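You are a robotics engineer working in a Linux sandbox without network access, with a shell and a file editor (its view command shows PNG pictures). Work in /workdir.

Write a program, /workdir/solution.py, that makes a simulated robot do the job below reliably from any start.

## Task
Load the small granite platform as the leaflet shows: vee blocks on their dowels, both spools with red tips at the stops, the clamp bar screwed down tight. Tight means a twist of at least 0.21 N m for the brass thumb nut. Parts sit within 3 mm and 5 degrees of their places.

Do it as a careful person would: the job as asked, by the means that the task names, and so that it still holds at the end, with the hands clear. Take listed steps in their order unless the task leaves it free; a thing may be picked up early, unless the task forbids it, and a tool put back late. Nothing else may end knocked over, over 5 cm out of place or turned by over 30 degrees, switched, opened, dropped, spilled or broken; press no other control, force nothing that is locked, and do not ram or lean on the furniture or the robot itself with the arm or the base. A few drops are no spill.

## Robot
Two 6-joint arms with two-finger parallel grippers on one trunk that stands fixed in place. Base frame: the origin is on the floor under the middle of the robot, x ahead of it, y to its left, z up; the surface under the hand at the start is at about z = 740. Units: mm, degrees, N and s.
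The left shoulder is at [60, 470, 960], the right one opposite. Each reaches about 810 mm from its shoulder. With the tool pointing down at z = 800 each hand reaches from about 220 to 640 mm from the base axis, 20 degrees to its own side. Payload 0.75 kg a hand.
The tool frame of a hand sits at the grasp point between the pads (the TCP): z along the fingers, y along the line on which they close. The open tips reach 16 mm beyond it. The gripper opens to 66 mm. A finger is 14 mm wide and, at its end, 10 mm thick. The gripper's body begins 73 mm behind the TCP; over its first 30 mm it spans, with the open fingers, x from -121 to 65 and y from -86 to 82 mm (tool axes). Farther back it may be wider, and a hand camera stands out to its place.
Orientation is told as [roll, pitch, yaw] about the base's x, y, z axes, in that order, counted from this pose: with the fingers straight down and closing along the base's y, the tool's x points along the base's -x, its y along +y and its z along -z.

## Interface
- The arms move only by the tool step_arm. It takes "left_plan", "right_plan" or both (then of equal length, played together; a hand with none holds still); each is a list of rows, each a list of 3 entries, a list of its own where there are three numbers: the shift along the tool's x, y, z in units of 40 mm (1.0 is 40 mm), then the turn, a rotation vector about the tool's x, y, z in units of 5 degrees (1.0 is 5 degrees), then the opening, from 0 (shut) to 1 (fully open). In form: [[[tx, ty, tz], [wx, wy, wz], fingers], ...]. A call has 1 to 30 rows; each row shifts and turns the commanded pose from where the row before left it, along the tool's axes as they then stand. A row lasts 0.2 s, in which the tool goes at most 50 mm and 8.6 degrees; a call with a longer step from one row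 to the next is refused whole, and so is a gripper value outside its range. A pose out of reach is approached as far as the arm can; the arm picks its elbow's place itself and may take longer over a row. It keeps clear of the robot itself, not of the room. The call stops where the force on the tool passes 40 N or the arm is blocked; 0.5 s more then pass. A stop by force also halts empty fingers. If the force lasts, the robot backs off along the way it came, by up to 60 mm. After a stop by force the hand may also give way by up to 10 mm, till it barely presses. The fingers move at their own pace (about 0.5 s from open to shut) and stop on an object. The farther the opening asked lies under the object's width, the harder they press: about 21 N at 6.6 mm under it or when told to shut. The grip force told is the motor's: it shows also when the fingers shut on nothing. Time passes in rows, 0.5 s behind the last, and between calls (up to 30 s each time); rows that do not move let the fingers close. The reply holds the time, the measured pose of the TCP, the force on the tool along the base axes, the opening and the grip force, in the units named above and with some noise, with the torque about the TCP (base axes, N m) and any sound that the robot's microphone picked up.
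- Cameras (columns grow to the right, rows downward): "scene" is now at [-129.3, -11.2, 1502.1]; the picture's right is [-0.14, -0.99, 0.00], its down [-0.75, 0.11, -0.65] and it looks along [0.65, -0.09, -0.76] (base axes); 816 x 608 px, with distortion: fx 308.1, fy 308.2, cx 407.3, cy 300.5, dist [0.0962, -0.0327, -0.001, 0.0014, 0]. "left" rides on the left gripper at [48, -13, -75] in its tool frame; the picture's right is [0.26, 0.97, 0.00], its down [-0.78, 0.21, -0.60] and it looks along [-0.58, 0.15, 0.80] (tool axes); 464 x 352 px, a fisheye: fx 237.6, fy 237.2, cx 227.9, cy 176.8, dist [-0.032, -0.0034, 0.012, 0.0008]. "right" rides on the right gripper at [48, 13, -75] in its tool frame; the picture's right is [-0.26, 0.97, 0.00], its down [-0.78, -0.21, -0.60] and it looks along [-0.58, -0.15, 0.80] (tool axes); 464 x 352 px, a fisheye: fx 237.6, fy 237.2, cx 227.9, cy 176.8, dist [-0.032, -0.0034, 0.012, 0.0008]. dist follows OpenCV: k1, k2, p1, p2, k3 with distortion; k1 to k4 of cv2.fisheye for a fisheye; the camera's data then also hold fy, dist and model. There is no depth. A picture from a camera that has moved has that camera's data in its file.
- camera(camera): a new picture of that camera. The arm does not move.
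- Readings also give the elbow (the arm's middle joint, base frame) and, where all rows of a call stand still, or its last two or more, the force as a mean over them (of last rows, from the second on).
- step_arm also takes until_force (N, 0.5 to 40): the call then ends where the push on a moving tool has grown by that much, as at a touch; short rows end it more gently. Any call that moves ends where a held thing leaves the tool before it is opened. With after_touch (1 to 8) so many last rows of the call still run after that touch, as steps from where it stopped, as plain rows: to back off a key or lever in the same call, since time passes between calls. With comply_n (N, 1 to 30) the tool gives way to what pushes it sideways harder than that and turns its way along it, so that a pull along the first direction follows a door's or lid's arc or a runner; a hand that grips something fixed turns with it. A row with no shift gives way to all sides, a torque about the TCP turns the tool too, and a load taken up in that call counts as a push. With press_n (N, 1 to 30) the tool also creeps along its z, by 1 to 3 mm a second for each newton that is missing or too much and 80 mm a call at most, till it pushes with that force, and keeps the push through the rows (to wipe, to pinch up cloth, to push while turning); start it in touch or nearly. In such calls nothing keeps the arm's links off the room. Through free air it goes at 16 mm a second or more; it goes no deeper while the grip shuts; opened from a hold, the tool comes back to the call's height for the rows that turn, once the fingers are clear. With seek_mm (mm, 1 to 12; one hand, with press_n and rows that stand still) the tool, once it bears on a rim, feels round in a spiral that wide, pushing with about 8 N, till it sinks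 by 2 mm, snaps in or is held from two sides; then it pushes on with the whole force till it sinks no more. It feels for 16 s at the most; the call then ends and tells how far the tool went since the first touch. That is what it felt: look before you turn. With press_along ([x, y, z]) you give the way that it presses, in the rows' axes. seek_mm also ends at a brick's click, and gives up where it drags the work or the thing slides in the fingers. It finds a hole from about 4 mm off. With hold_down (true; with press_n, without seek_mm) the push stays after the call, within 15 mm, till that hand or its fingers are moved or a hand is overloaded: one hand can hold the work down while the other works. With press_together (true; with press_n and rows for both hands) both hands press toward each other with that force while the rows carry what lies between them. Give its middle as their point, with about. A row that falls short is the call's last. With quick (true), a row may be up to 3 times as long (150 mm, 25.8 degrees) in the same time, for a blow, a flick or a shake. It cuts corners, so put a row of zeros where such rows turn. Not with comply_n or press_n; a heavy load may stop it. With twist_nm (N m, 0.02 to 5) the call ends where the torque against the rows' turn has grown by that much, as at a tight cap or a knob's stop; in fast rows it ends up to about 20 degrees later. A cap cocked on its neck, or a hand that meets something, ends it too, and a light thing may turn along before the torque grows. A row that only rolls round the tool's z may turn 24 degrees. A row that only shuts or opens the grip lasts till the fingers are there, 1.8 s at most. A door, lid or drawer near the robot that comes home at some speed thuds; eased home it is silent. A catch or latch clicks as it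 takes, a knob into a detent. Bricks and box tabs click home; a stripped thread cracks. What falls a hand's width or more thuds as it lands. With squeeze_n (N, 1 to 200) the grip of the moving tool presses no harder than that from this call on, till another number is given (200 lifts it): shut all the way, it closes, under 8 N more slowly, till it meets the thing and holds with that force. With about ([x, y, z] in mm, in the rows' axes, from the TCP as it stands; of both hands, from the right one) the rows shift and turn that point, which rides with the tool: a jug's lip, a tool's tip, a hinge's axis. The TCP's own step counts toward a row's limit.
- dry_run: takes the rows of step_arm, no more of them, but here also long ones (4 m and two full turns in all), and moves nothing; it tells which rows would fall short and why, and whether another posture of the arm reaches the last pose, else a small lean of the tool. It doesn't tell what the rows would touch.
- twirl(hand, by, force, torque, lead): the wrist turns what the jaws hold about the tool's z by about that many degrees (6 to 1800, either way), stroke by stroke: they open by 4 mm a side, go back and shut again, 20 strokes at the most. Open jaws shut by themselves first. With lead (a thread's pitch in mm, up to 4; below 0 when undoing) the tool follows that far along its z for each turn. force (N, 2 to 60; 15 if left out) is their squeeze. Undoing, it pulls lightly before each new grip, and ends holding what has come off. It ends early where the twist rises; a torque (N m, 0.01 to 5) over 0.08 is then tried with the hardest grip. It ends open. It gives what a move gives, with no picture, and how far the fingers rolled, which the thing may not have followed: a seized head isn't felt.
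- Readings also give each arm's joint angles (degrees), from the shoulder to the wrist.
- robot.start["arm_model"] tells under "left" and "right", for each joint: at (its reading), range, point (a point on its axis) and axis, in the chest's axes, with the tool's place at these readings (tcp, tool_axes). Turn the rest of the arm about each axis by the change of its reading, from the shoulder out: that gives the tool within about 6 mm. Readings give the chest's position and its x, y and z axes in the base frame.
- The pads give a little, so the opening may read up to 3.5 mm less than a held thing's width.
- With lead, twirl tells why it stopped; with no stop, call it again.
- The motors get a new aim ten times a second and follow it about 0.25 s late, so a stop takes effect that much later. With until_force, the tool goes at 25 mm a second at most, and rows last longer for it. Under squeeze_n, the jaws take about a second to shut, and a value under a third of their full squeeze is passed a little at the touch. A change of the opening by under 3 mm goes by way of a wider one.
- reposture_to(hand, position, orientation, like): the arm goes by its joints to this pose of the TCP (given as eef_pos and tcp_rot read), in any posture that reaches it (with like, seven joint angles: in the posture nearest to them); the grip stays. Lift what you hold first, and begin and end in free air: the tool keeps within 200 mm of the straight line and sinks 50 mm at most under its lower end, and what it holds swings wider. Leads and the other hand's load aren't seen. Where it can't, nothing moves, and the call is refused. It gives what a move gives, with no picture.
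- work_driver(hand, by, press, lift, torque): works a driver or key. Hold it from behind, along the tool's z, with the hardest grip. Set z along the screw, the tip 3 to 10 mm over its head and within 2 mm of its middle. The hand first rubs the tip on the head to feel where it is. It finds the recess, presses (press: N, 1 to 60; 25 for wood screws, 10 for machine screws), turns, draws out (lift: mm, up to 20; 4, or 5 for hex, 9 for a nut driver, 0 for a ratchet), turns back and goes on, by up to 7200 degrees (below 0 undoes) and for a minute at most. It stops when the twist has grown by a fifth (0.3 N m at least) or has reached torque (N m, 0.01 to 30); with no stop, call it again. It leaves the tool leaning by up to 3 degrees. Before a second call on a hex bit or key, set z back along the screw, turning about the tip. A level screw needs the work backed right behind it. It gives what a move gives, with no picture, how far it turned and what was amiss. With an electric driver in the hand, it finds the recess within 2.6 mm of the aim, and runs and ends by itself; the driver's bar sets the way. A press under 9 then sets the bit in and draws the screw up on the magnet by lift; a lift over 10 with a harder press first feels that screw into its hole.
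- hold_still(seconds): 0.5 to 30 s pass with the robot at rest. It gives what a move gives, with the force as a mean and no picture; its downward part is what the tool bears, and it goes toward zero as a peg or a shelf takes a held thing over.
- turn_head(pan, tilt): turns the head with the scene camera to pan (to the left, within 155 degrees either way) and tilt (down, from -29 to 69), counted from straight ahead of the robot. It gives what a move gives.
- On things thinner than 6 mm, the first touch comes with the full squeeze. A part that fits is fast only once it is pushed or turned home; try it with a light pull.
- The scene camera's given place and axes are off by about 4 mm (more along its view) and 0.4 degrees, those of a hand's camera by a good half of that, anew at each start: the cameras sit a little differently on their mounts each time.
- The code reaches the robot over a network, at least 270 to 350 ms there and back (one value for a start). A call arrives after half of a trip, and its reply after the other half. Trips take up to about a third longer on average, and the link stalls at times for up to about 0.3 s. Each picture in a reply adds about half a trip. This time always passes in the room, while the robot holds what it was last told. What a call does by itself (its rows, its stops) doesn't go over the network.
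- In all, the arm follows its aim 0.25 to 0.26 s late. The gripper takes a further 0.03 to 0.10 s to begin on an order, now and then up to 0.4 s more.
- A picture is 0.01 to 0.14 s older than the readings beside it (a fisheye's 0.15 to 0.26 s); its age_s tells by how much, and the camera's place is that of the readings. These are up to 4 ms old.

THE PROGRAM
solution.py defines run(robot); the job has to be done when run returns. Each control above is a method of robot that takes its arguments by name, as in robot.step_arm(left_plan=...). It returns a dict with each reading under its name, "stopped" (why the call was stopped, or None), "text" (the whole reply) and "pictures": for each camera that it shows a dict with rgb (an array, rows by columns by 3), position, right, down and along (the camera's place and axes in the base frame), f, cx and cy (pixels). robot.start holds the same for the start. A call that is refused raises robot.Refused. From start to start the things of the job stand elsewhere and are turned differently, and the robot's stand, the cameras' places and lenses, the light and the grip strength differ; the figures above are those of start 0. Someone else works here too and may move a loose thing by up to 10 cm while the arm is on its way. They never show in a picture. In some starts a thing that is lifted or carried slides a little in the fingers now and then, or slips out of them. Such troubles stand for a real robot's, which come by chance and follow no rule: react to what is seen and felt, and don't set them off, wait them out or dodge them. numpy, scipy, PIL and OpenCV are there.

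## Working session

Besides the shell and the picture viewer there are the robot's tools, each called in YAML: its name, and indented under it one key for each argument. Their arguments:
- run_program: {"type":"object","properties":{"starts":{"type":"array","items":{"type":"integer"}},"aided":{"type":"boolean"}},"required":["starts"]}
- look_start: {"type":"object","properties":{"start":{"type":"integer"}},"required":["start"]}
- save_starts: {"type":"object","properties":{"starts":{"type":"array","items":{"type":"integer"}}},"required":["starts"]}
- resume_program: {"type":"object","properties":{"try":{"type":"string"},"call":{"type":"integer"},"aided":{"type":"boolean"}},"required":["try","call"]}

Start 0 reads:
clock: 0.0
left_eef_pos: [328.2, 133.6, 1043.9]
left_tcp_rot: [0.4, 0.5, -0.1]
left_ft_force: [-0.8, 0.6, 0.0]
left_ft_torque: [0.02, -0.02, -0.03]
left_opening: 66.1
left_grasp_force: 0.1
left_joint angles: [51.4, 14.5, 0.0, 74.0, 0.1, 92.2, 51.3]
left_elbow: [143.5, 367.0, 1239.1]
right_eef_pos: [324.3, -142.5, 1016.1]
right_tcp_rot: [-0.5, 0.3, 0.0]
right_ft_force: [0.1, -0.3, 0.4]
right_ft_torque: [0.0, -0.02, 0.0]
right_opening: 66.0
right_grasp_force: 0.0
right_joint angles: [51.1, 12.7, 0.0, 81.9, 0.0, 86.1, 51.0]
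right_elbow: [137.7, -373.1, 1240.8]
chest position: [-0.0, 0.0, 960.0]
chest axes: [[1.0, -0.0002, 0.0], [0.0002, 1.0, 0.0], [0.0, 0.0, 1.0]]
head pan, tilt: [-8.3, 49.3]
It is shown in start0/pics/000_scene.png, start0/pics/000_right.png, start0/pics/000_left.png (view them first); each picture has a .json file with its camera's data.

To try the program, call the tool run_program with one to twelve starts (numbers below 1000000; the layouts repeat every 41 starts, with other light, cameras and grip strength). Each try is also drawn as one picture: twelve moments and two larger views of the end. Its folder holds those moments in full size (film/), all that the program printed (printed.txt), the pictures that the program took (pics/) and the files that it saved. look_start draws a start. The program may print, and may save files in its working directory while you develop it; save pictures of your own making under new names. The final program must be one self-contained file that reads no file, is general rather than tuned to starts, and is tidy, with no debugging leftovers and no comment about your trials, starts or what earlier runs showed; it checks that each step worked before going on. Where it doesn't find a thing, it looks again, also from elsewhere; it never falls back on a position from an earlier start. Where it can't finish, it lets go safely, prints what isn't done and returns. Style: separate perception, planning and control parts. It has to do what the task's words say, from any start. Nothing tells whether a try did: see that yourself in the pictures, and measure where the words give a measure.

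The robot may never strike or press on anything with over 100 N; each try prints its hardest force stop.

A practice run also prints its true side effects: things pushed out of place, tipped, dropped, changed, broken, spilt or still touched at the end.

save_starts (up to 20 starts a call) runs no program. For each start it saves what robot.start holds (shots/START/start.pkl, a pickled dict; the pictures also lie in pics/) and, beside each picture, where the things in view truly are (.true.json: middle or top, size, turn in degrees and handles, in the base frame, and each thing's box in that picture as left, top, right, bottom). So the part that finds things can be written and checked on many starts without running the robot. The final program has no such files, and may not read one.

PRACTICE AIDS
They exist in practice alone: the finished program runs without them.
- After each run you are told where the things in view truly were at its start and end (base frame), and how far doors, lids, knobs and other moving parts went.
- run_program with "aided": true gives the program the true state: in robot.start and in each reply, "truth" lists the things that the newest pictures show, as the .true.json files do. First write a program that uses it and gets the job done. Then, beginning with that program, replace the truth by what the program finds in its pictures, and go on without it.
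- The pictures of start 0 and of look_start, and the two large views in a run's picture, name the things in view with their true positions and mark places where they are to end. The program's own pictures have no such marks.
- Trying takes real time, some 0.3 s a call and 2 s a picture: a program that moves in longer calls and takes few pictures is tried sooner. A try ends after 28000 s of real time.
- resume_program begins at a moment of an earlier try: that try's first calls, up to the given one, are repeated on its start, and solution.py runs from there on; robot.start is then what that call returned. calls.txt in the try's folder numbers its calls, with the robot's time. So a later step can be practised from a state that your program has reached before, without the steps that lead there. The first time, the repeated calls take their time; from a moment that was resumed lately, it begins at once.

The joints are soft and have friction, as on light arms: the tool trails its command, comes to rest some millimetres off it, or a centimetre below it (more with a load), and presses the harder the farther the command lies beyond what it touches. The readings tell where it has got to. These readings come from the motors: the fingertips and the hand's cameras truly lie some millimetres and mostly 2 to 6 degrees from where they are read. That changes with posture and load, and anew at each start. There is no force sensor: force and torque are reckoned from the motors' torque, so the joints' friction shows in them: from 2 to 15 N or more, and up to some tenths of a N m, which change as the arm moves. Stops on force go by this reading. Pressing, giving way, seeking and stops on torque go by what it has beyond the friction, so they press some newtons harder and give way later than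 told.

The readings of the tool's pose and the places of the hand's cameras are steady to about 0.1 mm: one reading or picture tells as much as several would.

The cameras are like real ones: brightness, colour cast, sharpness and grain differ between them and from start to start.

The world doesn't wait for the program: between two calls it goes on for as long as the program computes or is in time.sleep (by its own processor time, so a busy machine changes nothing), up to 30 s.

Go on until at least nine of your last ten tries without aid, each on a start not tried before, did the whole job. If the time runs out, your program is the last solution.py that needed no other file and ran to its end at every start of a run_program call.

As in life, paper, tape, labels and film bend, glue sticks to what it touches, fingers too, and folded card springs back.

```bash
cd /workdir; ls -laR . | head -60; cat start0/pics/*.json; nproc; free -g; python3 -c "import cv2, scipy, numpy, sys; print(cv2.__version__, scipy.__version__, numpy.__version__, sys.version)"; pip list 2>/dev/null
```

```text
.:
total 16
drwxr-xr-x  4 agent agent 4096 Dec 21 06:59 .
drwxr-xr-x 22 root  root  4096 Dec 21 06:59 ..
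drwxr-xr-x  2 agent agent 4096 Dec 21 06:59 pics
drwxr-xr-x  3 agent agent 4096 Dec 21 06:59 start0

./pics:
total 8
drwxr-xr-x 2 agent agent 4096 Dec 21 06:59 .
drwxr-xr-x 4 agent agent 4096 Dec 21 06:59 ..

./start0:
total 12
drwxr-xr-x 3 agent agent 4096 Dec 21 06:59 .
drwxr-xr-x 4 agent agent 4096 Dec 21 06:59 ..
drwxr-xr-x 2 agent agent 4096 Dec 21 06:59 pics

./start0/pics:
total 988
drwxr-xr-x 2 agent agent   4096 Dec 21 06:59 .
drwxr-xr-x 3 agent agent   4096 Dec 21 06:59 ..
-rw-r--r-- 1 agent agent    270 Jan  1  1970 000_left.json
-rw-r--r-- 1 agent agent 220465 Jan  1  1970 000_left.png
-rw-r--r-- 1 agent agent    273 Jan  1  1970 000_right.json
-rw-r--r-- 1 agent agent 218912 Jan  1  1970 000_right.png
-rw-r--r-- 1 agent agent    275 Jan  1  1970 000_scene.json
-rw-r--r-- 1 agent agent 548090 Jan  1  1970 000_scene.png
{"position": [280.4, 120.9, 1119.4], "right": [-0.2543, 0.9671, 0.0099], "down": [0.7828, 0.1998, 0.5894], "along": [0.568, 0.1577, -0.8077], "f": 237.6, "cx": 227.9, "cy": 176.8, "fy": 237.2, "dist": [-0.032, -0.0034, 0.012, 0.0008], "model": "fisheye", "age_s": 0.219}{"position": [277.8, -129.3, 1090.2], "right": [0.2563, 0.9666, -0.0113], "down": [0.781, -0.2002, 0.5916], "along": [0.5695, -0.1605, -0.8062], "f": 237.6, "cx": 227.9, "cy": 176.8, "fy": 237.2, "dist": [-0.032, -0.0034, 0.012, 0.0008], "model": "fisheye", "age_s": 0.185}{"position": [-129.3, -11.2, 1502.1], "right": [-0.144, -0.9896, 0.0], "down": [-0.7502, 0.1091, -0.6521], "along": [0.6454, -0.0939, -0.7581], "f": 308.1, "cx": 407.3, "cy": 300.5, "fy": 308.2, "dist": [0.0962, -0.0327, -0.001, 0.0014, 0], "model": "radial", "age_s": 0.035}2
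               total        used        free      shared  buff/cache   available
Mem:               3           0           3           0           0           3
Swap:              0           0           0
4.12.0 1.16.1 2.3.5 3.13.15 (main, Aug  5 2026, 12:25:43) [GCC 15.3.0]
```

View /workdir/start0/pics/000_scene.png

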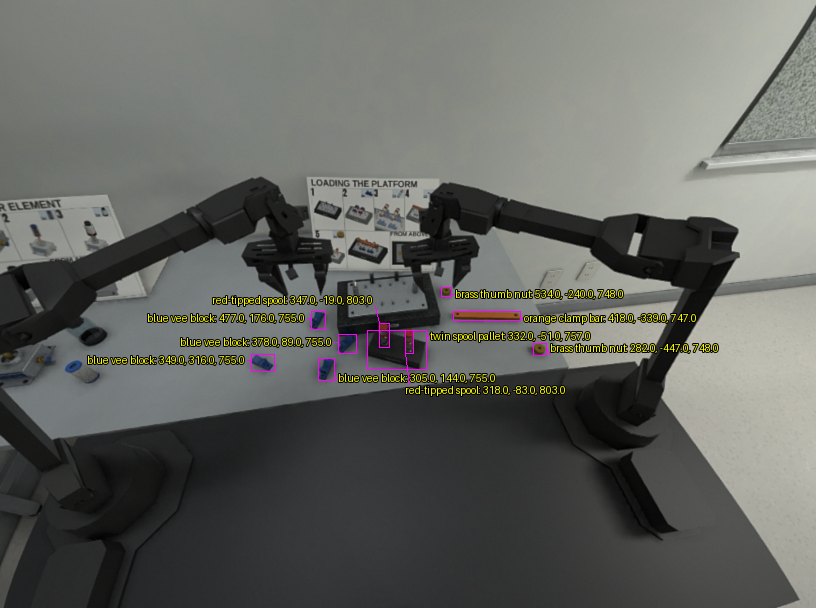

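View /workdir/start0/pics/000_right.png

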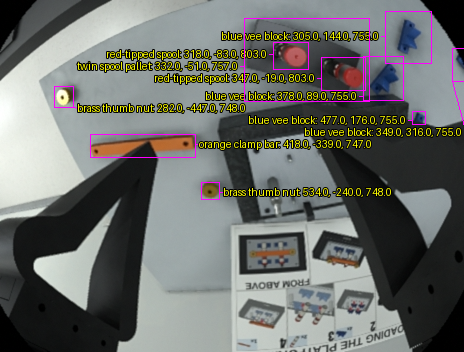

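View /workdir/start0/pics/000_left.png

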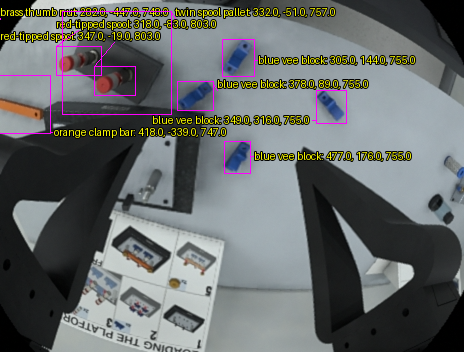

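save_starts:
  starts: [0,1,2,3,4,5,6,7,8,9,10,11,12,13,14,15,16,17,18,19]

```text
shots/0: start.pkl, pics/000_scene.true.json, pics/000_right.true.json, pics/000_left.true.json
shots/1: start.pkl, pics/000_scene.true.json, pics/000_right.true.json, pics/000_left.true.json
shots/2: start.pkl, pics/000_scene.true.json, pics/000_right.true.json, pics/000_left.true.json
shots/3: start.pkl, pics/000_scene.true.json, pics/000_right.true.json, pics/000_left.true.json
shots/4: start.pkl, pics/000_scene.true.json, pics/000_right.true.json, pics/000_left.true.json
shots/5: start.pkl, pics/000_scene.true.json, pics/000_right.true.json, pics/000_left.true.json
shots/6: start.pkl, pics/000_scene.true.json, pics/000_right.true.json, pics/000_left.true.json
shots/7: start.pkl, pics/000_scene.true.json, pics/000_right.true.json, pics/000_left.true.json
shots/8: start.pkl, pics/000_scene.true.json, pics/000_right.true.json, pics/000_left.true.json
shots/9: start.pkl, pics/000_scene.true.json, pics/000_right.true.json, pics/000_left.true.json
shots/10: start.pkl, pics/000_scene.true.json, pics/000_right.true.json, pics/000_left.true.json
shots/11: start.pkl, pics/000_scene.true.json, pics/000_right.true.json, pics/000_left.true.json
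shots/12: start.pkl, pics/000_scene.true.json, pics/000_right.true.json, pics/000_left.true.json
shots/13: start.pkl, pics/000_scene.true.json, pics/000_right.true.json, pics/000_left.true.json
shots/14: start.pkl, pics/000_scene.true.json, pics/000_right.true.json, pics/000_left.true.json
shots/15: start.pkl, pics/000_scene.true.json, pics/000_right.true.json, pics/000_left.true.json
shots/16: start.pkl, pics/000_scene.true.json, pics/000_right.true.json, pics/000_left.true.json
shots/17: start.pkl, pics/000_scene.true.json, pics/000_right.true.json, pics/000_left.true.json
shots/18: start.pkl, pics/000_scene.true.json, pics/000_right.true.json, pics/000_left.true.json
shots/19: start.pkl, pics/000_scene.true.json, pics/000_right.true.json, pics/000_left.true.json
```

look_start:
  start: 1

```text
clock: 0.0
left_eef_pos: [304.7, 181.4, 1091.2]
left_tcp_rot: [0.5, 0.4, 0.0]
left_ft_force: [-0.2, -0.4, -0.5]
left_ft_torque: [-0.01, 0.03, 0.01]
left_opening: 66.1
left_grasp_force: 0.2
left_joint angles: [49.7, 4.5, 0.0, 78.5, 0.0, 97.7, 49.6]
left_elbow: [116.4, 410.7, 1253.5]
right_eef_pos: [283.7, -59.8, 1069.1]
right_tcp_rot: [-0.3, 0.4, 0.2]
right_ft_force: [1.5, 0.2, -0.1]
right_ft_torque: [-0.02, 0.03, -0.03]
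right_opening: 65.8
right_grasp_force: 0.0
right_joint angles: [61.3, 23.6, 0.0, 55.3, 0.2, 101.6, 61.2]
right_elbow: [148.3, -316.2, 1210.1]
chest position: [0.1, 0.2, 960.2]
chest axes: [[1.0, -0.0002, 0.0], [0.0002, 1.0, 0.0], [0.0, 0.0, 1.0]]
head pan, tilt: [7.0, 51.1]
pictures: runs/002_start1/pics/000_scene.png, runs/002_start1/pics/000_right.png, runs/002_start1/pics/000_left.png
```

```bash
cd /workdir; ls -R shots/0 runs; cat shots/0/pics/000_scene.true.json; echo; python3 -c "
import pickle
d=pickle.load(open('shots/0/start.pkl','rb'))
for k,v in d.items():
    if k=='pictures':
        for c,p in v.items(): print(c,{kk:(vv if kk!='rgb' else vv.shape) for kk,vv in p.items()})
    else: print(k,repr(v))
"
```

```text
runs:
002_start1

runs/002_start1:
pics

runs/002_start1/pics:
000_left.json
000_left.png
000_right.json
000_right.png
000_scene.json
000_scene.png

shots/0:
pics
start.pkl

shots/0/pics:
000_left.json
000_left.png
000_left.true.json
000_right.json
000_right.png
000_right.true.json
000_scene.json
000_scene.png
000_scene.true.json
{"time_s": 0.0, "things": [{"name": "blue vee block", "centre": [349.0, 316.0, 755.0], "size": [58.0, 18.0, 30.0], "yaw": 57.0, "tilt": 0, "foot_top_z": [740.0, 770.0], "box": [251, 354, 274, 371]}, {"name": "blue vee block", "centre": [305.0, 144.0, 755.0], "size": [58.0, 18.0, 30.0], "yaw": 158.0, "tilt": 0, "foot_top_z": [740.0, 770.0], "box": [318, 358, 334, 380]}, {"name": "blue vee block", "centre": [477.0, 176.0, 755.0], "size": [58.0, 18.0, 30.0], "yaw": -23.0, "tilt": 0, "foot_top_z": [740.0, 770.0], "box": [311, 311, 325, 329]}, {"name": "blue vee block", "centre": [378.0, 89.0, 755.0], "size": [58.0, 18.0, 30.0], "yaw": 134.0, "tilt": 0, "foot_top_z": [740.0, 770.0], "box": [338, 334, 356, 353]}, {"name": "red-tipped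 spool", "centre": [347.0, -19.0, 803.0], "size": [22.0, 22.0, 100.0], "yaw": -115.0, "tilt": 0, "foot_top_z": [753.0, 853.0], "box": [379, 323, 389, 347]}, {"name": "red-tipped spool", "centre": [318.0, -83.0, 803.0], "size": [22.0, 22.0, 100.0], "yaw": -115.0, "tilt": 0, "foot_top_z": [753.0, 853.0], "box": [405, 330, 413, 353]}, {"name": "orange clamp bar", "centre": [418.0, -339.0, 747.0], "size": [200.0, 22.0, 15.0], "yaw": 81.0, "tilt": 0, "foot_top_z": [740.0, 755.0], "box": [453, 311, 520, 320]}, {"name": "brass thumb nut", "centre": [282.0, -447.0, 748.0], "size": [30.0, 30.0, 17.0], "yaw": 137.0, "tilt": 0, "foot_top_z": [740.0, 757.0], "box": [533, 343, 546, 355]}, {"name": "brass thumb nut", "centre": [534.0, -240.0, 748.0], "size": [30.0, 30.0, 17.0], "yaw": 51.0, "tilt": 0, "foot_top_z": [740.0, 757.0], "box": [441, 287, 451, 296]}, {"name": "twin spool pallet", "centre": [332.0, -51.0, 757.0], "size": [150.0, 70.0, 35.0], "yaw": -115.0, "tilt": 0, "foot_top_z": [740.0, 775.0], "box": [367, 330, 426, 369]}]}
stopped None
text 'clock: 0.0\nleft_eef_pos: [328.2, 133.6, 1043.9]\nleft_tcp_rot: [0.4, 0.5, -0.1]\nleft_ft_force: [-0.8, 0.6, 0.0]\nleft_ft_torque: [0.02, -0.02, -0.03]\nleft_opening: 66.1\nleft_grasp_force: 0.1\nleft_joint angles: [51.4, 14.5, 0.0, 74.0, 0.1, 92.2, 51.3]\nleft_elbow: [143.5, 367.0, 1239.1]\nright_eef_pos: [324.3, -142.5, 1016.1]\nright_tcp_rot: [-0.5, 0.3, 0.0]\nright_ft_force: [0.1, -0.3, 0.4]\nright_ft_torque: [0.0, -0.02, 0.0]\nright_opening: 66.0\nright_grasp_force: 0.0\nright_joint angles: [51.1, 12.7, 0.0, 81.9, 0.0, 86.1, 51.0]\nright_elbow: [137.7, -373.1, 1240.8]\nchest position: [-0.0, 0.0, 960.0]\nchest axes: [[1.0, -0.0002, 0.0], [0.0002, 1.0, 0.0], [0.0, 0.0, 1.0]]\nhead pan, tilt: [-8.3, 49.3]'
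clock 0.0
left_eef_pos [328.2, 133.6, 1043.9]
left_tcp_rot [0.4, 0.5, -0.1]
left_ft_force [-0.8, 0.6, 0.0]
left_ft_torque [0.02, -0.02, -0.03]
left_opening 66.1
left_grasp_force 0.1
left_joint angles [51.4, 14.5, 0.0, 74.0, 0.1, 92.2, 51.3]
left_elbow [143.5, 367.0, 1239.1]
right_eef_pos [324.3, -142.5, 1016.1]
right_tcp_rot [-0.5, 0.3, 0.0]
right_ft_force [0.1, -0.3, 0.4]
right_ft_torque [0.0, -0.02, 0.0]
right_opening 66.0
right_grasp_force 0.0
right_joint angles [51.1, 12.7, 0.0, 81.9, 0.0, 86.1, 51.0]
right_elbow [137.7, -373.1, 1240.8]
chest position [-0.0, 0.0, 960.0]
chest axes [[1.0, -0.0002, 0.0], [0.0002, 1.0, 0.0], [0.0, 0.0, 1.0]]
head pan, tilt [-8.3, 49.3]
scene {'position': array([-129.3,  -11.2, 1502.1]), 'right': array([-0.144 , -0.9896,  0.    ]), 'down': array([-0.7502,  0.1091, -0.6521]), 'along': array([ 0.6454, -0.0939, -0.7581]), 'f': 308.1, 'cx': 407.3, 'cy': 300.5, 'fy': 308.2, 'dist': array([ 0.0962, -0.0327, -0.001 ,  0.0014,  0.    ]), 'model': 'radial', 'age_s': 0.035, 'rgb': (608, 816, 3)}
right {'position': array([ 277.8, -129.3, 1090.2]), 'right': array([ 0.2563,  0.9666, -0.0113]), 'down': array([ 0.781 , -0.2002,  0.5916]), 'along': array([ 0.5695, -0.1605, -0.8062]), 'f': 237.6, 'cx': 227.9, 'cy': 176.8, 'fy': 237.2, 'dist': array([-0.032 , -0.0034,  0.012 ,  0.0008]), 'model': 'fisheye', 'age_s': 0.185, 'rgb': (352, 464, 3)}
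left {'position': array([ 280.4,  120.9, 1119.4]), 'right': array([-0.2543,  0.9671,  0.0099]), 'down': array([0.7828, 0.1998, 0.5894]), 'along': array([ 0.568 ,  0.1577, -0.8077]), 'f': 237.6, 'cx': 227.9, 'cy': 176.8, 'fy': 237.2, 'dist': array([-0.032 , -0.0034,  0.012 ,  0.0008]), 'model': 'fisheye', 'age_s': 0.219, 'rgb': (352, 464, 3)}
arm_model {'left': {'at': [51.39, 14.47, 0.0, 74.02, 0.15, 92.2, 51.29], 'range': [[-175.0, 175.0], [-104.0, 70.0], [0.0, 0.0], [2.0, 178.0], [-175.0, 175.0], [-105.0, 126.0], [-175.0, 175.0]], 'point': [[60.0, 470.0, -48.1], [60.0, 470.0, 0.0], [60.0, 470.0, 0.0], [142.7, 366.4, 275.6], [267.5, 210.1, 280.9], [329.9, 132.0, 283.5], [328.9, 132.8, 178.8]], 'axis': [[0.0, 0.0, -1.0], [0.7815, 0.6239, 0.0], [0.0, 0.0, 0.0], [0.7815, 0.6239, 0.0], [-0.6237, 0.7812, -0.0265], [0.7815, 0.6239, -0.0026], [0.0095, -0.0078, 0.9999]], 'slides': [False, False, False, False, False, False, False], 'tcp': [328.0, 133.6, 83.8], 'tool_axes': [[-1.0, 0.0011, 0.0087], [0.0011, 1.0, 0.0078], [-0.0087, 0.0078, -0.9999]]}, 'right': {'at': [51.11, 12.69, 0.0, 81.86, -0.01, 86.09, 51.05], 'range': [[-175.0, 175.0], [-104.0, 70.0], [0.0, 0.0], [2.0, 178.0], [-175.0, 175.0], [-105.0, 126.0], [-175.0, 175.0]], 'point': [[60.0, -470.0, -48.0], [60.0, -470.0, 0.0], [60.0, -470.0, 0.0], [137.8, -373.5, 279.6], [263.0, -218.3, 263.7], [325.6, -140.7, 255.8], [324.9, -141.6, 151.1]], 'axis': [[0.0, 0.0, 1.0], [-0.7783, 0.6278, 0.0], [0.0, 0.0, 0.0], [-0.7783, 0.6278, 0.0], [0.6259, 0.7759, -0.0793], [-0.7783, 0.6278, -0.0001], [-0.0068, -0.0086, -0.9999]], 'slides': [False, False, False, False, False, False, False], 'tcp': [324.3, -142.5, 56.1], 'tool_axes': [[-1.0, -0.0002, 0.006], [-0.0003, 1.0, -0.0086], [-0.006, -0.0086, -0.9999]]}}
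```

View /workdir/runs/002_start1/pics/000_scene.png

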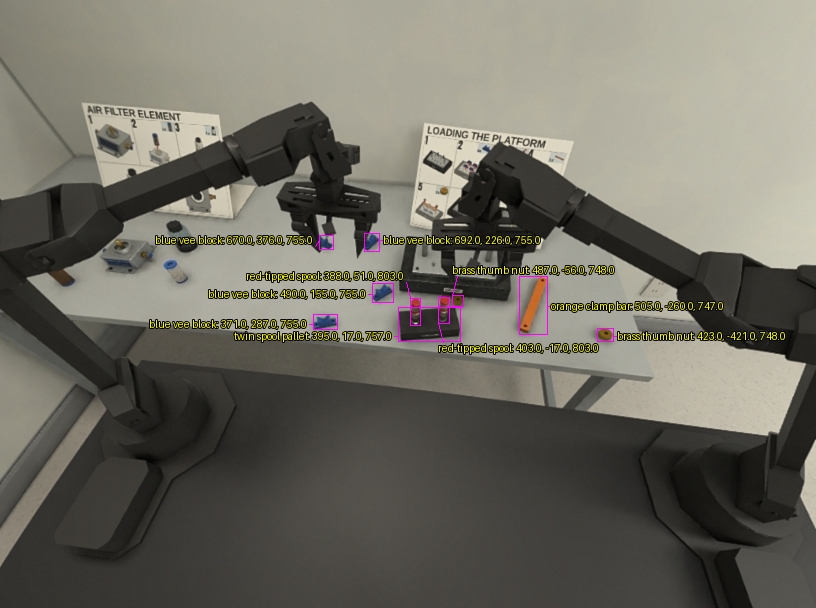

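```bash
cd /workdir; python3 -c "
import json,pickle
for s in range(20):
    seen={}
    for c in ['scene','left','right']:
        for t in json.load(open(f'shots/{s}/pics/000_{c}.true.json'))['things']:
            seen[(t['name'],tuple(t['centre']))]=t
    d=pickle.load(open(f'shots/{s}/start.pkl','rb'))
    print(s,d['left_eef_pos'],d['right_eef_pos'],d['head pan, tilt'],d['chest position'],d['pictures']['scene']['position'])
    for k,t in sorted(seen.items()): print('   ',t['name'],t['centre'],t['size'],t['yaw'],t['tilt'], {k:v for k,v in t.items() if k not in ('name','centre','size','yaw','tilt','foot_top_z','box')})
"
python3 -c "
from PIL import Image
W=Image.new('RGB',(2000,1500))
for s in range(20):
    im=Image.open(f'/workdir/shots/{s}/pics/000_scene.png').crop((160,130,660,430))
    W.paste(im,((s%4)*500,(s//4)*300))
W.save('/workdir/pics/sheet.png')"
```

```text
0 [328.2, 133.6, 1043.9] [324.3, -142.5, 1016.1] [-8.3, 49.3] [-0.0, 0.0, 960.0] [-129.3  -11.2 1502.1]
    blue vee block [305.0, 144.0, 755.0] [58.0, 18.0, 30.0] 158.0 0 {}
    blue vee block [349.0, 316.0, 755.0] [58.0, 18.0, 30.0] 57.0 0 {}
    blue vee block [378.0, 89.0, 755.0] [58.0, 18.0, 30.0] 134.0 0 {}
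    blue vee block [477.0, 176.0, 755.0] [58.0, 18.0, 30.0] -23.0 0 {}
    brass thumb nut [282.0, -447.0, 748.0] [30.0, 30.0, 17.0] 137.0 0 {}
    brass thumb nut [534.0, -240.0, 748.0] [30.0, 30.0, 17.0] 51.0 0 {}
    orange clamp bar [418.0, -339.0, 747.0] [200.0, 22.0, 15.0] 81.0 0 {}
    red-tipped spool [318.0, -83.0, 803.0] [22.0, 22.0, 100.0] -115.0 0 {}
    red-tipped spool [347.0, -19.0, 803.0] [22.0, 22.0, 100.0] -115.0 0 {}
    twin spool pallet [332.0, -51.0, 757.0] [150.0, 70.0, 35.0] -115.0 0 {}
1 [304.7, 181.4, 1091.2] [283.7, -59.8, 1069.1] [7.0, 51.1] [0.1, 0.2, 960.2] [-130.8    9.4 1499.7]
    blue vee block [371.0, 287.0, 755.0] [58.0, 18.0, 30.0] 112.0 0 {}
    blue vee block [490.0, 155.0, 755.0] [58.0, 18.0, 30.0] -44.0 0 {}
    blue vee block [670.0, 376.0, 755.0] [58.0, 18.0, 30.0] -108.0 0 {}
    blue vee block [692.0, 226.0, 755.0] [58.0, 18.0, 30.0] 153.0 0 {}
    brass thumb nut [423.0, -421.0, 748.0] [30.0, 30.0, 17.0] -14.0 0 {}
    brass thumb nut [487.0, -56.0, 748.0] [30.0, 30.0, 17.0] 103.0 0 {}
    orange clamp bar [505.0, -260.0, 747.0] [200.0, 22.0, 15.0] 160.0 0 {}
    red-tipped spool [388.0, 51.0, 803.0] [22.0, 22.0, 100.0] -77.0 0 {}
    red-tipped spool [403.0, -17.0, 803.0] [22.0, 22.0, 100.0] -77.0 0 {}
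    twin spool pallet [395.0, 17.0, 757.0] [150.0, 70.0, 35.0] -77.0 0 {}
2 [306.3, 178.2, 1079.5] [325.0, -141.1, 1035.6] [3.2, 48.2] [0.0, -0.0, 960.1] [-127.7    4.4 1503.7]
    blue vee block [395.0, 236.0, 755.0] [58.0, 18.0, 30.0] -117.0 0 {}
    blue vee block [411.0, 341.0, 755.0] [58.0, 18.0, 30.0] 15.0 0 {}
    blue vee block [486.0, 194.0, 755.0] [58.0, 18.0, 30.0] -108.0 0 {}
    blue vee block [538.0, 338.0, 755.0] [58.0, 18.0, 30.0] -148.0 0 {}
    brass thumb nut [351.0, -177.0, 748.0] [30.0, 30.0, 17.0] 34.0 0 {}
    brass thumb nut [393.0, -256.0, 748.0] [30.0, 30.0, 17.0] 118.0 0 {}
    orange clamp bar [465.0, -376.0, 747.0] [200.0, 22.0, 15.0] -153.0 0 {}
    red-tipped spool [363.0, 17.0, 803.0] [22.0, 22.0, 100.0] -114.0 0 {}
    red-tipped spool [392.0, 81.0, 803.0] [22.0, 22.0, 100.0] -114.0 0 {}
    twin spool pallet [378.0, 49.0, 757.0] [150.0, 70.0, 35.0] -114.0 0 {}
3 [337.2, 107.7, 1014.4] [315.9, -160.7, 1059.2] [-19.7, 52.4] [0.1, 0.0, 959.9] [-136.   -25.3 1497.9]
    blue vee block [316.0, 88.0, 755.0] [58.0, 18.0, 30.0] 38.0 0 {}
    blue vee block [324.0, 222.0, 755.0] [58.0, 18.0, 30.0] 103.0 0 {}
    blue vee block [429.0, 166.0, 755.0] [58.0, 18.0, 30.0] 128.0 0 {}
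    blue vee block [503.0, 200.0, 755.0] [58.0, 18.0, 30.0] 73.0 0 {}
    brass thumb nut [366.0, 17.0, 748.0] [30.0, 30.0, 17.0] 20.0 0 {}
    brass thumb nut [476.0, -299.0, 748.0] [30.0, 30.0, 17.0] 98.0 0 {}
    leaflet [713.0, 36.0, 873.0] [420.0, 193.0, 265.0] -95.0 0 {}
    orange clamp bar [344.0, -380.0, 747.0] [200.0, 22.0, 15.0] -117.0 0 {}
    red-tipped spool [284.0, -55.0, 803.0] [22.0, 22.0, 100.0] -83.0 0 {}
    red-tipped spool [292.0, -124.0, 803.0] [22.0, 22.0, 100.0] -83.0 0 {}
    twin spool pallet [288.0, -90.0, 757.0] [150.0, 70.0, 35.0] -83.0 0 {}
4 [370.3, 194.6, 1015.0] [340.4, -97.0, 1014.5] [-2.6, 48.4] [-0.0, -0.0, 960.1] [-127.8   -3.5 1503.4]
    blue vee block [350.0, 383.0, 755.0] [58.0, 18.0, 30.0] -33.0 0 {}
    blue vee block [401.0, 95.0, 755.0] [58.0, 18.0, 30.0] -80.0 0 {}
    blue vee block [427.0, 239.0, 755.0] [58.0, 18.0, 30.0] -52.0 0 {}
    blue vee block [639.0, 333.0, 755.0] [58.0, 18.0, 30.0] -1.0 0 {}
    brass thumb nut [522.0, -168.0, 748.0] [30.0, 30.0, 17.0] -1.0 0 {}
    brass thumb nut [621.0, -288.0, 748.0] [30.0, 30.0, 17.0] -163.0 0 {}
    orange clamp bar [439.0, -308.0, 747.0] [200.0, 22.0, 15.0] 94.0 0 {}
    red-tipped spool [356.0, -83.0, 803.0] [22.0, 22.0, 100.0] -104.0 0 {}
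    red-tipped spool [373.0, -15.0, 803.0] [22.0, 22.0, 100.0] -104.0 0 {}
    twin spool pallet [364.0, -49.0, 757.0] [150.0, 70.0, 35.0] -104.0 0 {}
5 [310.5, 169.7, 1098.9] [261.6, -125.5, 1104.6] [8.5, 54.3] [-0.1, -0.0, 959.9] [-134.3   10.9 1495.5]
    blue vee block [301.0, 115.0, 755.0] [58.0, 18.0, 30.0] 45.0 0 {}
    blue vee block [367.0, 249.0, 755.0] [58.0, 18.0, 30.0] 31.0 0 {}
    blue vee block [376.0, 343.0, 755.0] [58.0, 18.0, 30.0] 56.0 0 {}
    blue vee block [480.0, 143.0, 755.0] [58.0, 18.0, 30.0] 12.0 0 {}
    brass thumb nut [336.0, -203.0, 748.0] [30.0, 30.0, 17.0] 54.0 0 {}
    brass thumb nut [565.0, -209.0, 748.0] [30.0, 30.0, 17.0] -146.0 0 {}
    orange clamp bar [466.0, -307.0, 747.0] [200.0, 22.0, 15.0] -22.0 0 {}
    red-tipped spool [334.0, -86.0, 803.0] [22.0, 22.0, 100.0] -104.0 0 {}
    red-tipped spool [351.0, -18.0, 803.0] [22.0, 22.0, 100.0] -104.0 0 {}
    twin spool pallet [343.0, -52.0, 757.0] [150.0, 70.0, 35.0] -104.0 0 {}
6 [293.6, 198.4, 1117.4] [282.9, -64.8, 1089.2] [6.9, 49.6] [-0.2, 0.1, 959.8] [-129.3    9.4 1501.8]
    blue vee block [262.0, 362.0, 755.0] [58.0, 18.0, 30.0] 73.0 0 {}
    blue vee block [316.0, 282.0, 755.0] [58.0, 18.0, 30.0] 121.0 0 {}
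    blue vee block [329.0, 347.0, 755.0] [58.0, 18.0, 30.0] 176.0 0 {}
    blue vee block [442.0, 337.0, 755.0] [58.0, 18.0, 30.0] -88.0 0 {}
    brass thumb nut [474.0, -359.0, 748.0] [30.0, 30.0, 17.0] -145.0 0 {}
    brass thumb nut [497.0, -158.0, 748.0] [30.0, 30.0, 17.0] -143.0 0 {}
    orange clamp bar [383.0, -182.0, 747.0] [200.0, 22.0, 15.0] -68.0 0 {}
    red-tipped spool [324.0, 159.0, 803.0] [22.0, 22.0, 100.0] -84.0 0 {}
    red-tipped spool [331.0, 89.0, 803.0] [22.0, 22.0, 100.0] -84.0 0 {}
    twin spool pallet [328.0, 124.0, 757.0] [150.0, 70.0, 35.0] -84.0 0 {}
7 [306.1, 285.6, 1133.4] [290.1, 1.0, 1014.0] [5.9, 46.7] [0.1, -0.1, 960.0] [-126.7    8.4 1505.8]
    blue vee block [357.0, 315.0, 755.0] [58.0, 18.0, 30.0] 158.0 0 {}
    blue vee block [429.0, 411.0, 755.0] [58.0, 18.0, 30.0] -32.0 0 {}
    blue vee block [466.0, 316.0, 755.0] [58.0, 18.0, 30.0] 25.0 0 {}
    blue vee block [587.0, 483.0, 755.0] [58.0, 18.0, 30.0] 111.0 0 {}
    brass thumb nut [427.0, -219.0, 748.0] [30.0, 30.0, 17.0] 26.0 0 {}
    brass thumb nut [586.0, -127.0, 748.0] [30.0, 30.0, 17.0] -28.0 0 {}
    orange clamp bar [422.0, 47.0, 747.0] [200.0, 22.0, 15.0] 96.0 0 {}
    red-tipped spool [333.0, 110.0, 803.0] [22.0, 22.0, 100.0] -84.0 0 {}
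    red-tipped spool [341.0, 40.0, 803.0] [22.0, 22.0, 100.0] -84.0 0 {}
    twin spool pallet [337.0, 75.0, 757.0] [150.0, 70.0, 35.0] -84.0 0 {}
8 [325.5, 140.4, 1055.0] [264.8, -118.4, 1071.3] [-2.1, 46.0] [0.1, -0.0, 960.1] [-125.7   -3.  1506.8]
    blue vee block [342.0, 198.0, 755.0] [58.0, 18.0, 30.0] -123.0 0 {}
    blue vee block [450.0, 152.0, 755.0] [58.0, 18.0, 30.0] 113.0 0 {}
    blue vee block [469.0, 390.0, 755.0] [58.0, 18.0, 30.0] 16.0 0 {}
    blue vee block [632.0, 308.0, 755.0] [58.0, 18.0, 30.0] -94.0 0 {}
    brass thumb nut [424.0, -219.0, 748.0] [30.0, 30.0, 17.0] -74.0 0 {}
    brass thumb nut [453.0, -321.0, 748.0] [30.0, 30.0, 17.0] 42.0 0 {}
    orange clamp bar [363.0, -190.0, 747.0] [200.0, 22.0, 15.0] -91.0 0 {}
    red-tipped spool [336.0, 65.0, 803.0] [22.0, 22.0, 100.0] -88.0 0 {}
    red-tipped spool [339.0, -5.0, 803.0] [22.0, 22.0, 100.0] -88.0 0 {}
    twin spool pallet [337.0, 30.0, 757.0] [150.0, 70.0, 35.0] -88.0 0 {}
9 [315.1, 162.7, 1074.5] [278.2, -80.8, 1061.6] [0.7, 53.9] [0.1, 0.0, 960.0] [-1.3300e+02  1.0000e+00  1.4961e+03]
    blue vee block [398.0, 241.0, 755.0] [58.0, 18.0, 30.0] 46.0 0 {}
    blue vee block [444.0, 477.0, 755.0] [58.0, 18.0, 30.0] 137.0 0 {}
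    blue vee block [493.0, 352.0, 755.0] [58.0, 18.0, 30.0] 73.0 0 {}
    blue vee block [614.0, 312.0, 755.0] [58.0, 18.0, 30.0] 86.0 0 {}
    brass thumb nut [435.0, -38.0, 748.0] [30.0, 30.0, 17.0] 43.0 0 {}
    brass thumb nut [618.0, -330.0, 748.0] [30.0, 30.0, 17.0] 118.0 0 {}
    orange clamp bar [465.0, -287.0, 747.0] [200.0, 22.0, 15.0] -102.0 0 {}
    red-tipped spool [398.0, 151.0, 803.0] [22.0, 22.0, 100.0] -76.0 0 {}
    red-tipped spool [415.0, 83.0, 803.0] [22.0, 22.0, 100.0] -76.0 0 {}
    twin spool pallet [406.0, 117.0, 757.0] [150.0, 70.0, 35.0] -76.0 0 {}
10 [317.9, 272.4, 1118.0] [288.7, -31.9, 1078.9] [17.9, 52.7] [-0.1, 0.2, 960.0] [-135.4   23.1 1497.6]
    blue vee block [332.0, 280.0, 755.0] [58.0, 18.0, 30.0] 42.0 0 {}
    blue vee block [375.0, 432.0, 755.0] [58.0, 18.0, 30.0] -12.0 0 {}
    blue vee block [415.0, 309.0, 755.0] [58.0, 18.0, 30.0] 88.0 0 {}
    blue vee block [473.0, 316.0, 755.0] [58.0, 18.0, 30.0] -54.0 0 {}
    brass thumb nut [444.0, -84.0, 748.0] [30.0, 30.0, 17.0] 175.0 0 {}
    brass thumb nut [592.0, -127.0, 748.0] [30.0, 30.0, 17.0] -23.0 0 {}
    orange clamp bar [337.0, -136.0, 747.0] [200.0, 22.0, 15.0] -66.0 0 {}
    red-tipped spool [341.0, 127.0, 803.0] [22.0, 22.0, 100.0] -75.0 0 {}
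    red-tipped spool [358.0, 59.0, 803.0] [22.0, 22.0, 100.0] -75.0 0 {}
    twin spool pallet [350.0, 93.0, 757.0] [150.0, 70.0, 35.0] -75.0 0 {}
11 [326.7, 136.0, 1015.4] [333.5, -117.6, 1014.6] [-4.9, 59.9] [0.0, -0.1, 960.1] [-139.9   -5.7 1488.6]
    blue vee block [294.0, 71.0, 755.0] [58.0, 18.0, 30.0] 169.0 0 {}
    blue vee block [297.0, 304.0, 755.0] [58.0, 18.0, 30.0] 52.0 0 {}
    blue vee block [371.0, 249.0, 755.0] [58.0, 18.0, 30.0] -83.0 0 {}
    blue vee block [447.0, 151.0, 755.0] [58.0, 18.0, 30.0] -102.0 0 {}
    brass thumb nut [280.0, -388.0, 748.0] [30.0, 30.0, 17.0] -153.0 0 {}
    brass thumb nut [386.0, -165.0, 748.0] [30.0, 30.0, 17.0] -3.0 0 {}
    leaflet [704.0, -26.0, 873.0] [420.0, 193.0, 265.0] -93.0 0 {}
    orange clamp bar [388.0, -312.0, 747.0] [200.0, 22.0, 15.0] 3.0 0 {}
    red-tipped spool [285.0, -82.0, 803.0] [22.0, 22.0, 100.0] -85.0 0 {}
    red-tipped spool [291.0, -152.0, 803.0] [22.0, 22.0, 100.0] -85.0 0 {}
    twin spool pallet [288.0, -117.0, 757.0] [150.0, 70.0, 35.0] -85.0 0 {}
12 [284.9, 210.7, 1121.8] [289.0, -22.2, 1060.9] [17.8, 59.7] [0.1, -0.0, 960.1] [-142.6   20.6 1488.7]
    blue vee block [340.0, 244.0, 755.0] [58.0, 18.0, 30.0] 166.0 0 {}
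    blue vee block [373.0, 380.0, 755.0] [58.0, 18.0, 30.0] -106.0 0 {}
    blue vee block [423.0, 272.0, 755.0] [58.0, 18.0, 30.0] 136.0 0 {}
    blue vee block [518.0, 357.0, 755.0] [58.0, 18.0, 30.0] 100.0 0 {}
    brass thumb nut [519.0, -209.0, 748.0] [30.0, 30.0, 17.0] 68.0 0 {}
    brass thumb nut [590.0, -144.0, 748.0] [30.0, 30.0, 17.0] -152.0 0 {}
    orange clamp bar [371.0, -81.0, 747.0] [200.0, 22.0, 15.0] -38.0 0 {}
    red-tipped spool [342.0, 80.0, 803.0] [22.0, 22.0, 100.0] -94.0 0 {}
    red-tipped spool [346.0, 149.0, 803.0] [22.0, 22.0, 100.0] -94.0 0 {}
    twin spool pallet [344.0, 115.0, 757.0] [150.0, 70.0, 35.0] -94.0 0 {}
13 [326.4, 137.5, 1039.8] [275.5, -90.2, 1055.8] [-3.2, 47.2] [0.1, 0.1, 959.8] [-126.8   -4.5 1505. ]
    blue vee block [331.0, 227.0, 755.0] [58.0, 18.0, 30.0] -9.0 0 {}
    blue vee block [399.0, 402.0, 755.0] [58.0, 18.0, 30.0] -42.0 0 {}
    blue vee block [494.0, 235.0, 755.0] [58.0, 18.0, 30.0] 46.0 0 {}
    blue vee block [593.0, 192.0, 755.0] [58.0, 18.0, 30.0] 104.0 0 {}
    brass thumb nut [382.0, -202.0, 748.0] [30.0, 30.0, 17.0] 174.0 0 {}
    brass thumb nut [428.0, -130.0, 748.0] [30.0, 30.0, 17.0] -40.0 0 {}
    orange clamp bar [471.0, -288.0, 747.0] [200.0, 22.0, 15.0] -104.0 0 {}
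    red-tipped spool [379.0, 64.0, 803.0] [22.0, 22.0, 100.0] -88.0 0 {}
    red-tipped spool [382.0, -6.0, 803.0] [22.0, 22.0, 100.0] -88.0 0 {}
    twin spool pallet [381.0, 29.0, 757.0] [150.0, 70.0, 35.0] -88.0 0 {}
14 [323.5, 145.2, 1015.3] [331.6, -124.0, 1054.9] [-10.6, 57.2] [0.1, -0.1, 960.0] [-137.8  -12.9 1491.8]
    blue vee block [383.0, 192.0, 755.0] [58.0, 18.0, 30.0] -39.0 0 {}
    blue vee block [416.0, 310.0, 755.0] [58.0, 18.0, 30.0] -161.0 0 {}
    blue vee block [530.0, 334.0, 755.0] [58.0, 18.0, 30.0] 24.0 0 {}
    blue vee block [545.0, 171.0, 755.0] [58.0, 18.0, 30.0] -49.0 0 {}
    brass thumb nut [325.0, -276.0, 748.0] [30.0, 30.0, 17.0] -114.0 0 {}
    brass thumb nut [396.0, -195.0, 748.0] [30.0, 30.0, 17.0] 56.0 0 {}
    orange clamp bar [390.0, -390.0, 747.0] [200.0, 22.0, 15.0] 81.0 0 {}
    red-tipped spool [364.0, 86.0, 803.0] [22.0, 22.0, 100.0] -81.0 0 {}
    red-tipped spool [375.0, 17.0, 803.0] [22.0, 22.0, 100.0] -81.0 0 {}
    twin spool pallet [370.0, 52.0, 757.0] [150.0, 70.0, 35.0] -81.0 0 {}
15 [270.7, 104.0, 1091.2] [336.1, -111.8, 1046.4] [-11.4, 46.3] [-0.0, 0.1, 960.1] [-127.5  -16.1 1506.4]
    blue vee block [298.0, 105.0, 755.0] [58.0, 18.0, 30.0] 39.0 0 {}
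    blue vee block [342.0, 224.0, 755.0] [58.0, 18.0, 30.0] -108.0 0 {}
    blue vee block [449.0, 350.0, 755.0] [58.0, 18.0, 30.0] -131.0 0 {}
    blue vee block [580.0, 187.0, 755.0] [58.0, 18.0, 30.0] -107.0 0 {}
    brass thumb nut [312.0, -248.0, 748.0] [30.0, 30.0, 17.0] 29.0 0 {}
    brass thumb nut [358.0, -432.0, 748.0] [30.0, 30.0, 17.0] -57.0 0 {}
    leaflet [694.0, -170.0, 873.0] [420.0, 193.0, 265.0] -91.0 0 {}
    orange clamp bar [486.0, -297.0, 747.0] [200.0, 22.0, 15.0] 65.0 0 {}
    red-tipped spool [321.0, -74.0, 803.0] [22.0, 22.0, 100.0] -95.0 0 {}
    red-tipped spool [327.0, -4.0, 803.0] [22.0, 22.0, 100.0] -95.0 0 {}
    twin spool pallet [324.0, -39.0, 757.0] [150.0, 70.0, 35.0] -95.0 0 {}
16 [320.6, 269.1, 1116.9] [350.1, -51.3, 1013.7] [1.9, 51.8] [0.1, 0.1, 960.2] [-130.9    2.6 1498.8]
    blue vee block [339.0, 262.0, 755.0] [58.0, 18.0, 30.0] -71.0 0 {}
    blue vee block [360.0, 356.0, 755.0] [58.0, 18.0, 30.0] -134.0 0 {}
    blue vee block [360.0, 472.0, 755.0] [58.0, 18.0, 30.0] -106.0 0 {}
    blue vee block [464.0, 398.0, 755.0] [58.0, 18.0, 30.0] -129.0 0 {}
    brass thumb nut [559.0, -145.0, 748.0] [30.0, 30.0, 17.0] -107.0 0 {}
    brass thumb nut [560.0, -216.0, 748.0] [30.0, 30.0, 17.0] 165.0 0 {}
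    orange clamp bar [351.0, -68.0, 747.0] [200.0, 22.0, 15.0] -108.0 0 {}
    red-tipped spool [410.0, 210.0, 803.0] [22.0, 22.0, 100.0] -88.0 0 {}
    red-tipped spool [413.0, 140.0, 803.0] [22.0, 22.0, 100.0] -88.0 0 {}
    twin spool pallet [412.0, 175.0, 757.0] [150.0, 70.0, 35.0] -88.0 0 {}
17 [328.1, 133.3, 1015.2] [322.2, -146.8, 1016.1] [-1.4, 51.5] [-0.1, 0.0, 959.8] [-130.6   -1.8 1499.2]
    blue vee block [310.0, 313.0, 755.0] [58.0, 18.0, 30.0] 136.0 0 {}
    blue vee block [314.0, 107.0, 755.0] [58.0, 18.0, 30.0] 25.0 0 {}
    blue vee block [387.0, 150.0, 755.0] [58.0, 18.0, 30.0] 108.0 0 {}
    blue vee block [451.0, 347.0, 755.0] [58.0, 18.0, 30.0] -21.0 0 {}
    brass thumb nut [279.0, -167.0, 748.0] [30.0, 30.0, 17.0] -147.0 0 {}
    brass thumb nut [434.0, -171.0, 748.0] [30.0, 30.0, 17.0] 136.0 0 {}
    leaflet [700.0, -80.0, 873.0] [420.0, 193.0, 265.0] -104.0 0 {}
    orange clamp bar [369.0, -328.0, 747.0] [200.0, 22.0, 15.0] 109.0 0 {}
    red-tipped spool [305.0, -60.0, 803.0] [22.0, 22.0, 100.0] -117.0 0 {}
    red-tipped spool [336.0, 3.0, 803.0] [22.0, 22.0, 100.0] -117.0 0 {}
    twin spool pallet [321.0, -28.0, 757.0] [150.0, 70.0, 35.0] -117.0 0 {}
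18 [315.7, 161.4, 1051.9] [333.4, -118.9, 1042.2] [0.1, 51.6] [-0.1, 0.0, 960.0] [-1.308e+02  1.000e-01  1.499e+03]
    blue vee block [322.0, 217.0, 755.0] [58.0, 18.0, 30.0] -14.0 0 {}
    blue vee block [364.0, 433.0, 755.0] [58.0, 18.0, 30.0] 118.0 0 {}
    blue vee block [438.0, 298.0, 755.0] [58.0, 18.0, 30.0] -169.0 0 {}
    blue vee block [558.0, 233.0, 755.0] [58.0, 18.0, 30.0] -164.0 0 {}
    brass thumb nut [343.0, -365.0, 748.0] [30.0, 30.0, 17.0] -176.0 0 {}
    brass thumb nut [469.0, -185.0, 748.0] [30.0, 30.0, 17.0] -55.0 0 {}
    orange clamp bar [351.0, -220.0, 747.0] [200.0, 22.0, 15.0] 126.0 0 {}
    red-tipped spool [338.0, 135.0, 803.0] [22.0, 22.0, 100.0] -89.0 0 {}
    red-tipped spool [339.0, 65.0, 803.0] [22.0, 22.0, 100.0] -89.0 0 {}
    twin spool pallet [338.0, 100.0, 757.0] [150.0, 70.0, 35.0] -89.0 0 {}
19 [318.3, 156.3, 1052.4] [338.1, -103.7, 1014.6] [-4.4, 45.8] [-0.1, -0.1, 960.1] [-125.7   -6.3 1507. ]
    blue vee block [306.0, 231.0, 755.0] [58.0, 18.0, 30.0] 161.0 0 {}
    blue vee block [316.0, 105.0, 755.0] [58.0, 18.0, 30.0] -101.0 0 {}
    blue vee block [321.0, 348.0, 755.0] [58.0, 18.0, 30.0] 128.0 0 {}
    blue vee block [426.0, 254.0, 755.0] [58.0, 18.0, 30.0] -118.0 0 {}
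    brass thumb nut [262.0, -19.0, 748.0] [30.0, 30.0, 17.0] 92.0 0 {}
    brass thumb nut [522.0, -219.0, 748.0] [30.0, 30.0, 17.0] 25.0 0 {}
    leaflet [710.0, 56.0, 873.0] [420.0, 193.0, 265.0] -86.0 0 {}
    orange clamp bar [351.0, -319.0, 747.0] [200.0, 22.0, 15.0] 63.0 0 {}
    red-tipped spool [333.0, -105.0, 803.0] [22.0, 22.0, 100.0] -97.0 0 {}
    red-tipped spool [341.0, -36.0, 803.0] [22.0, 22.0, 100.0] -97.0 0 {}
    twin spool pallet [337.0, -71.0, 757.0] [150.0, 70.0, 35.0] -97.0 0 {}
```

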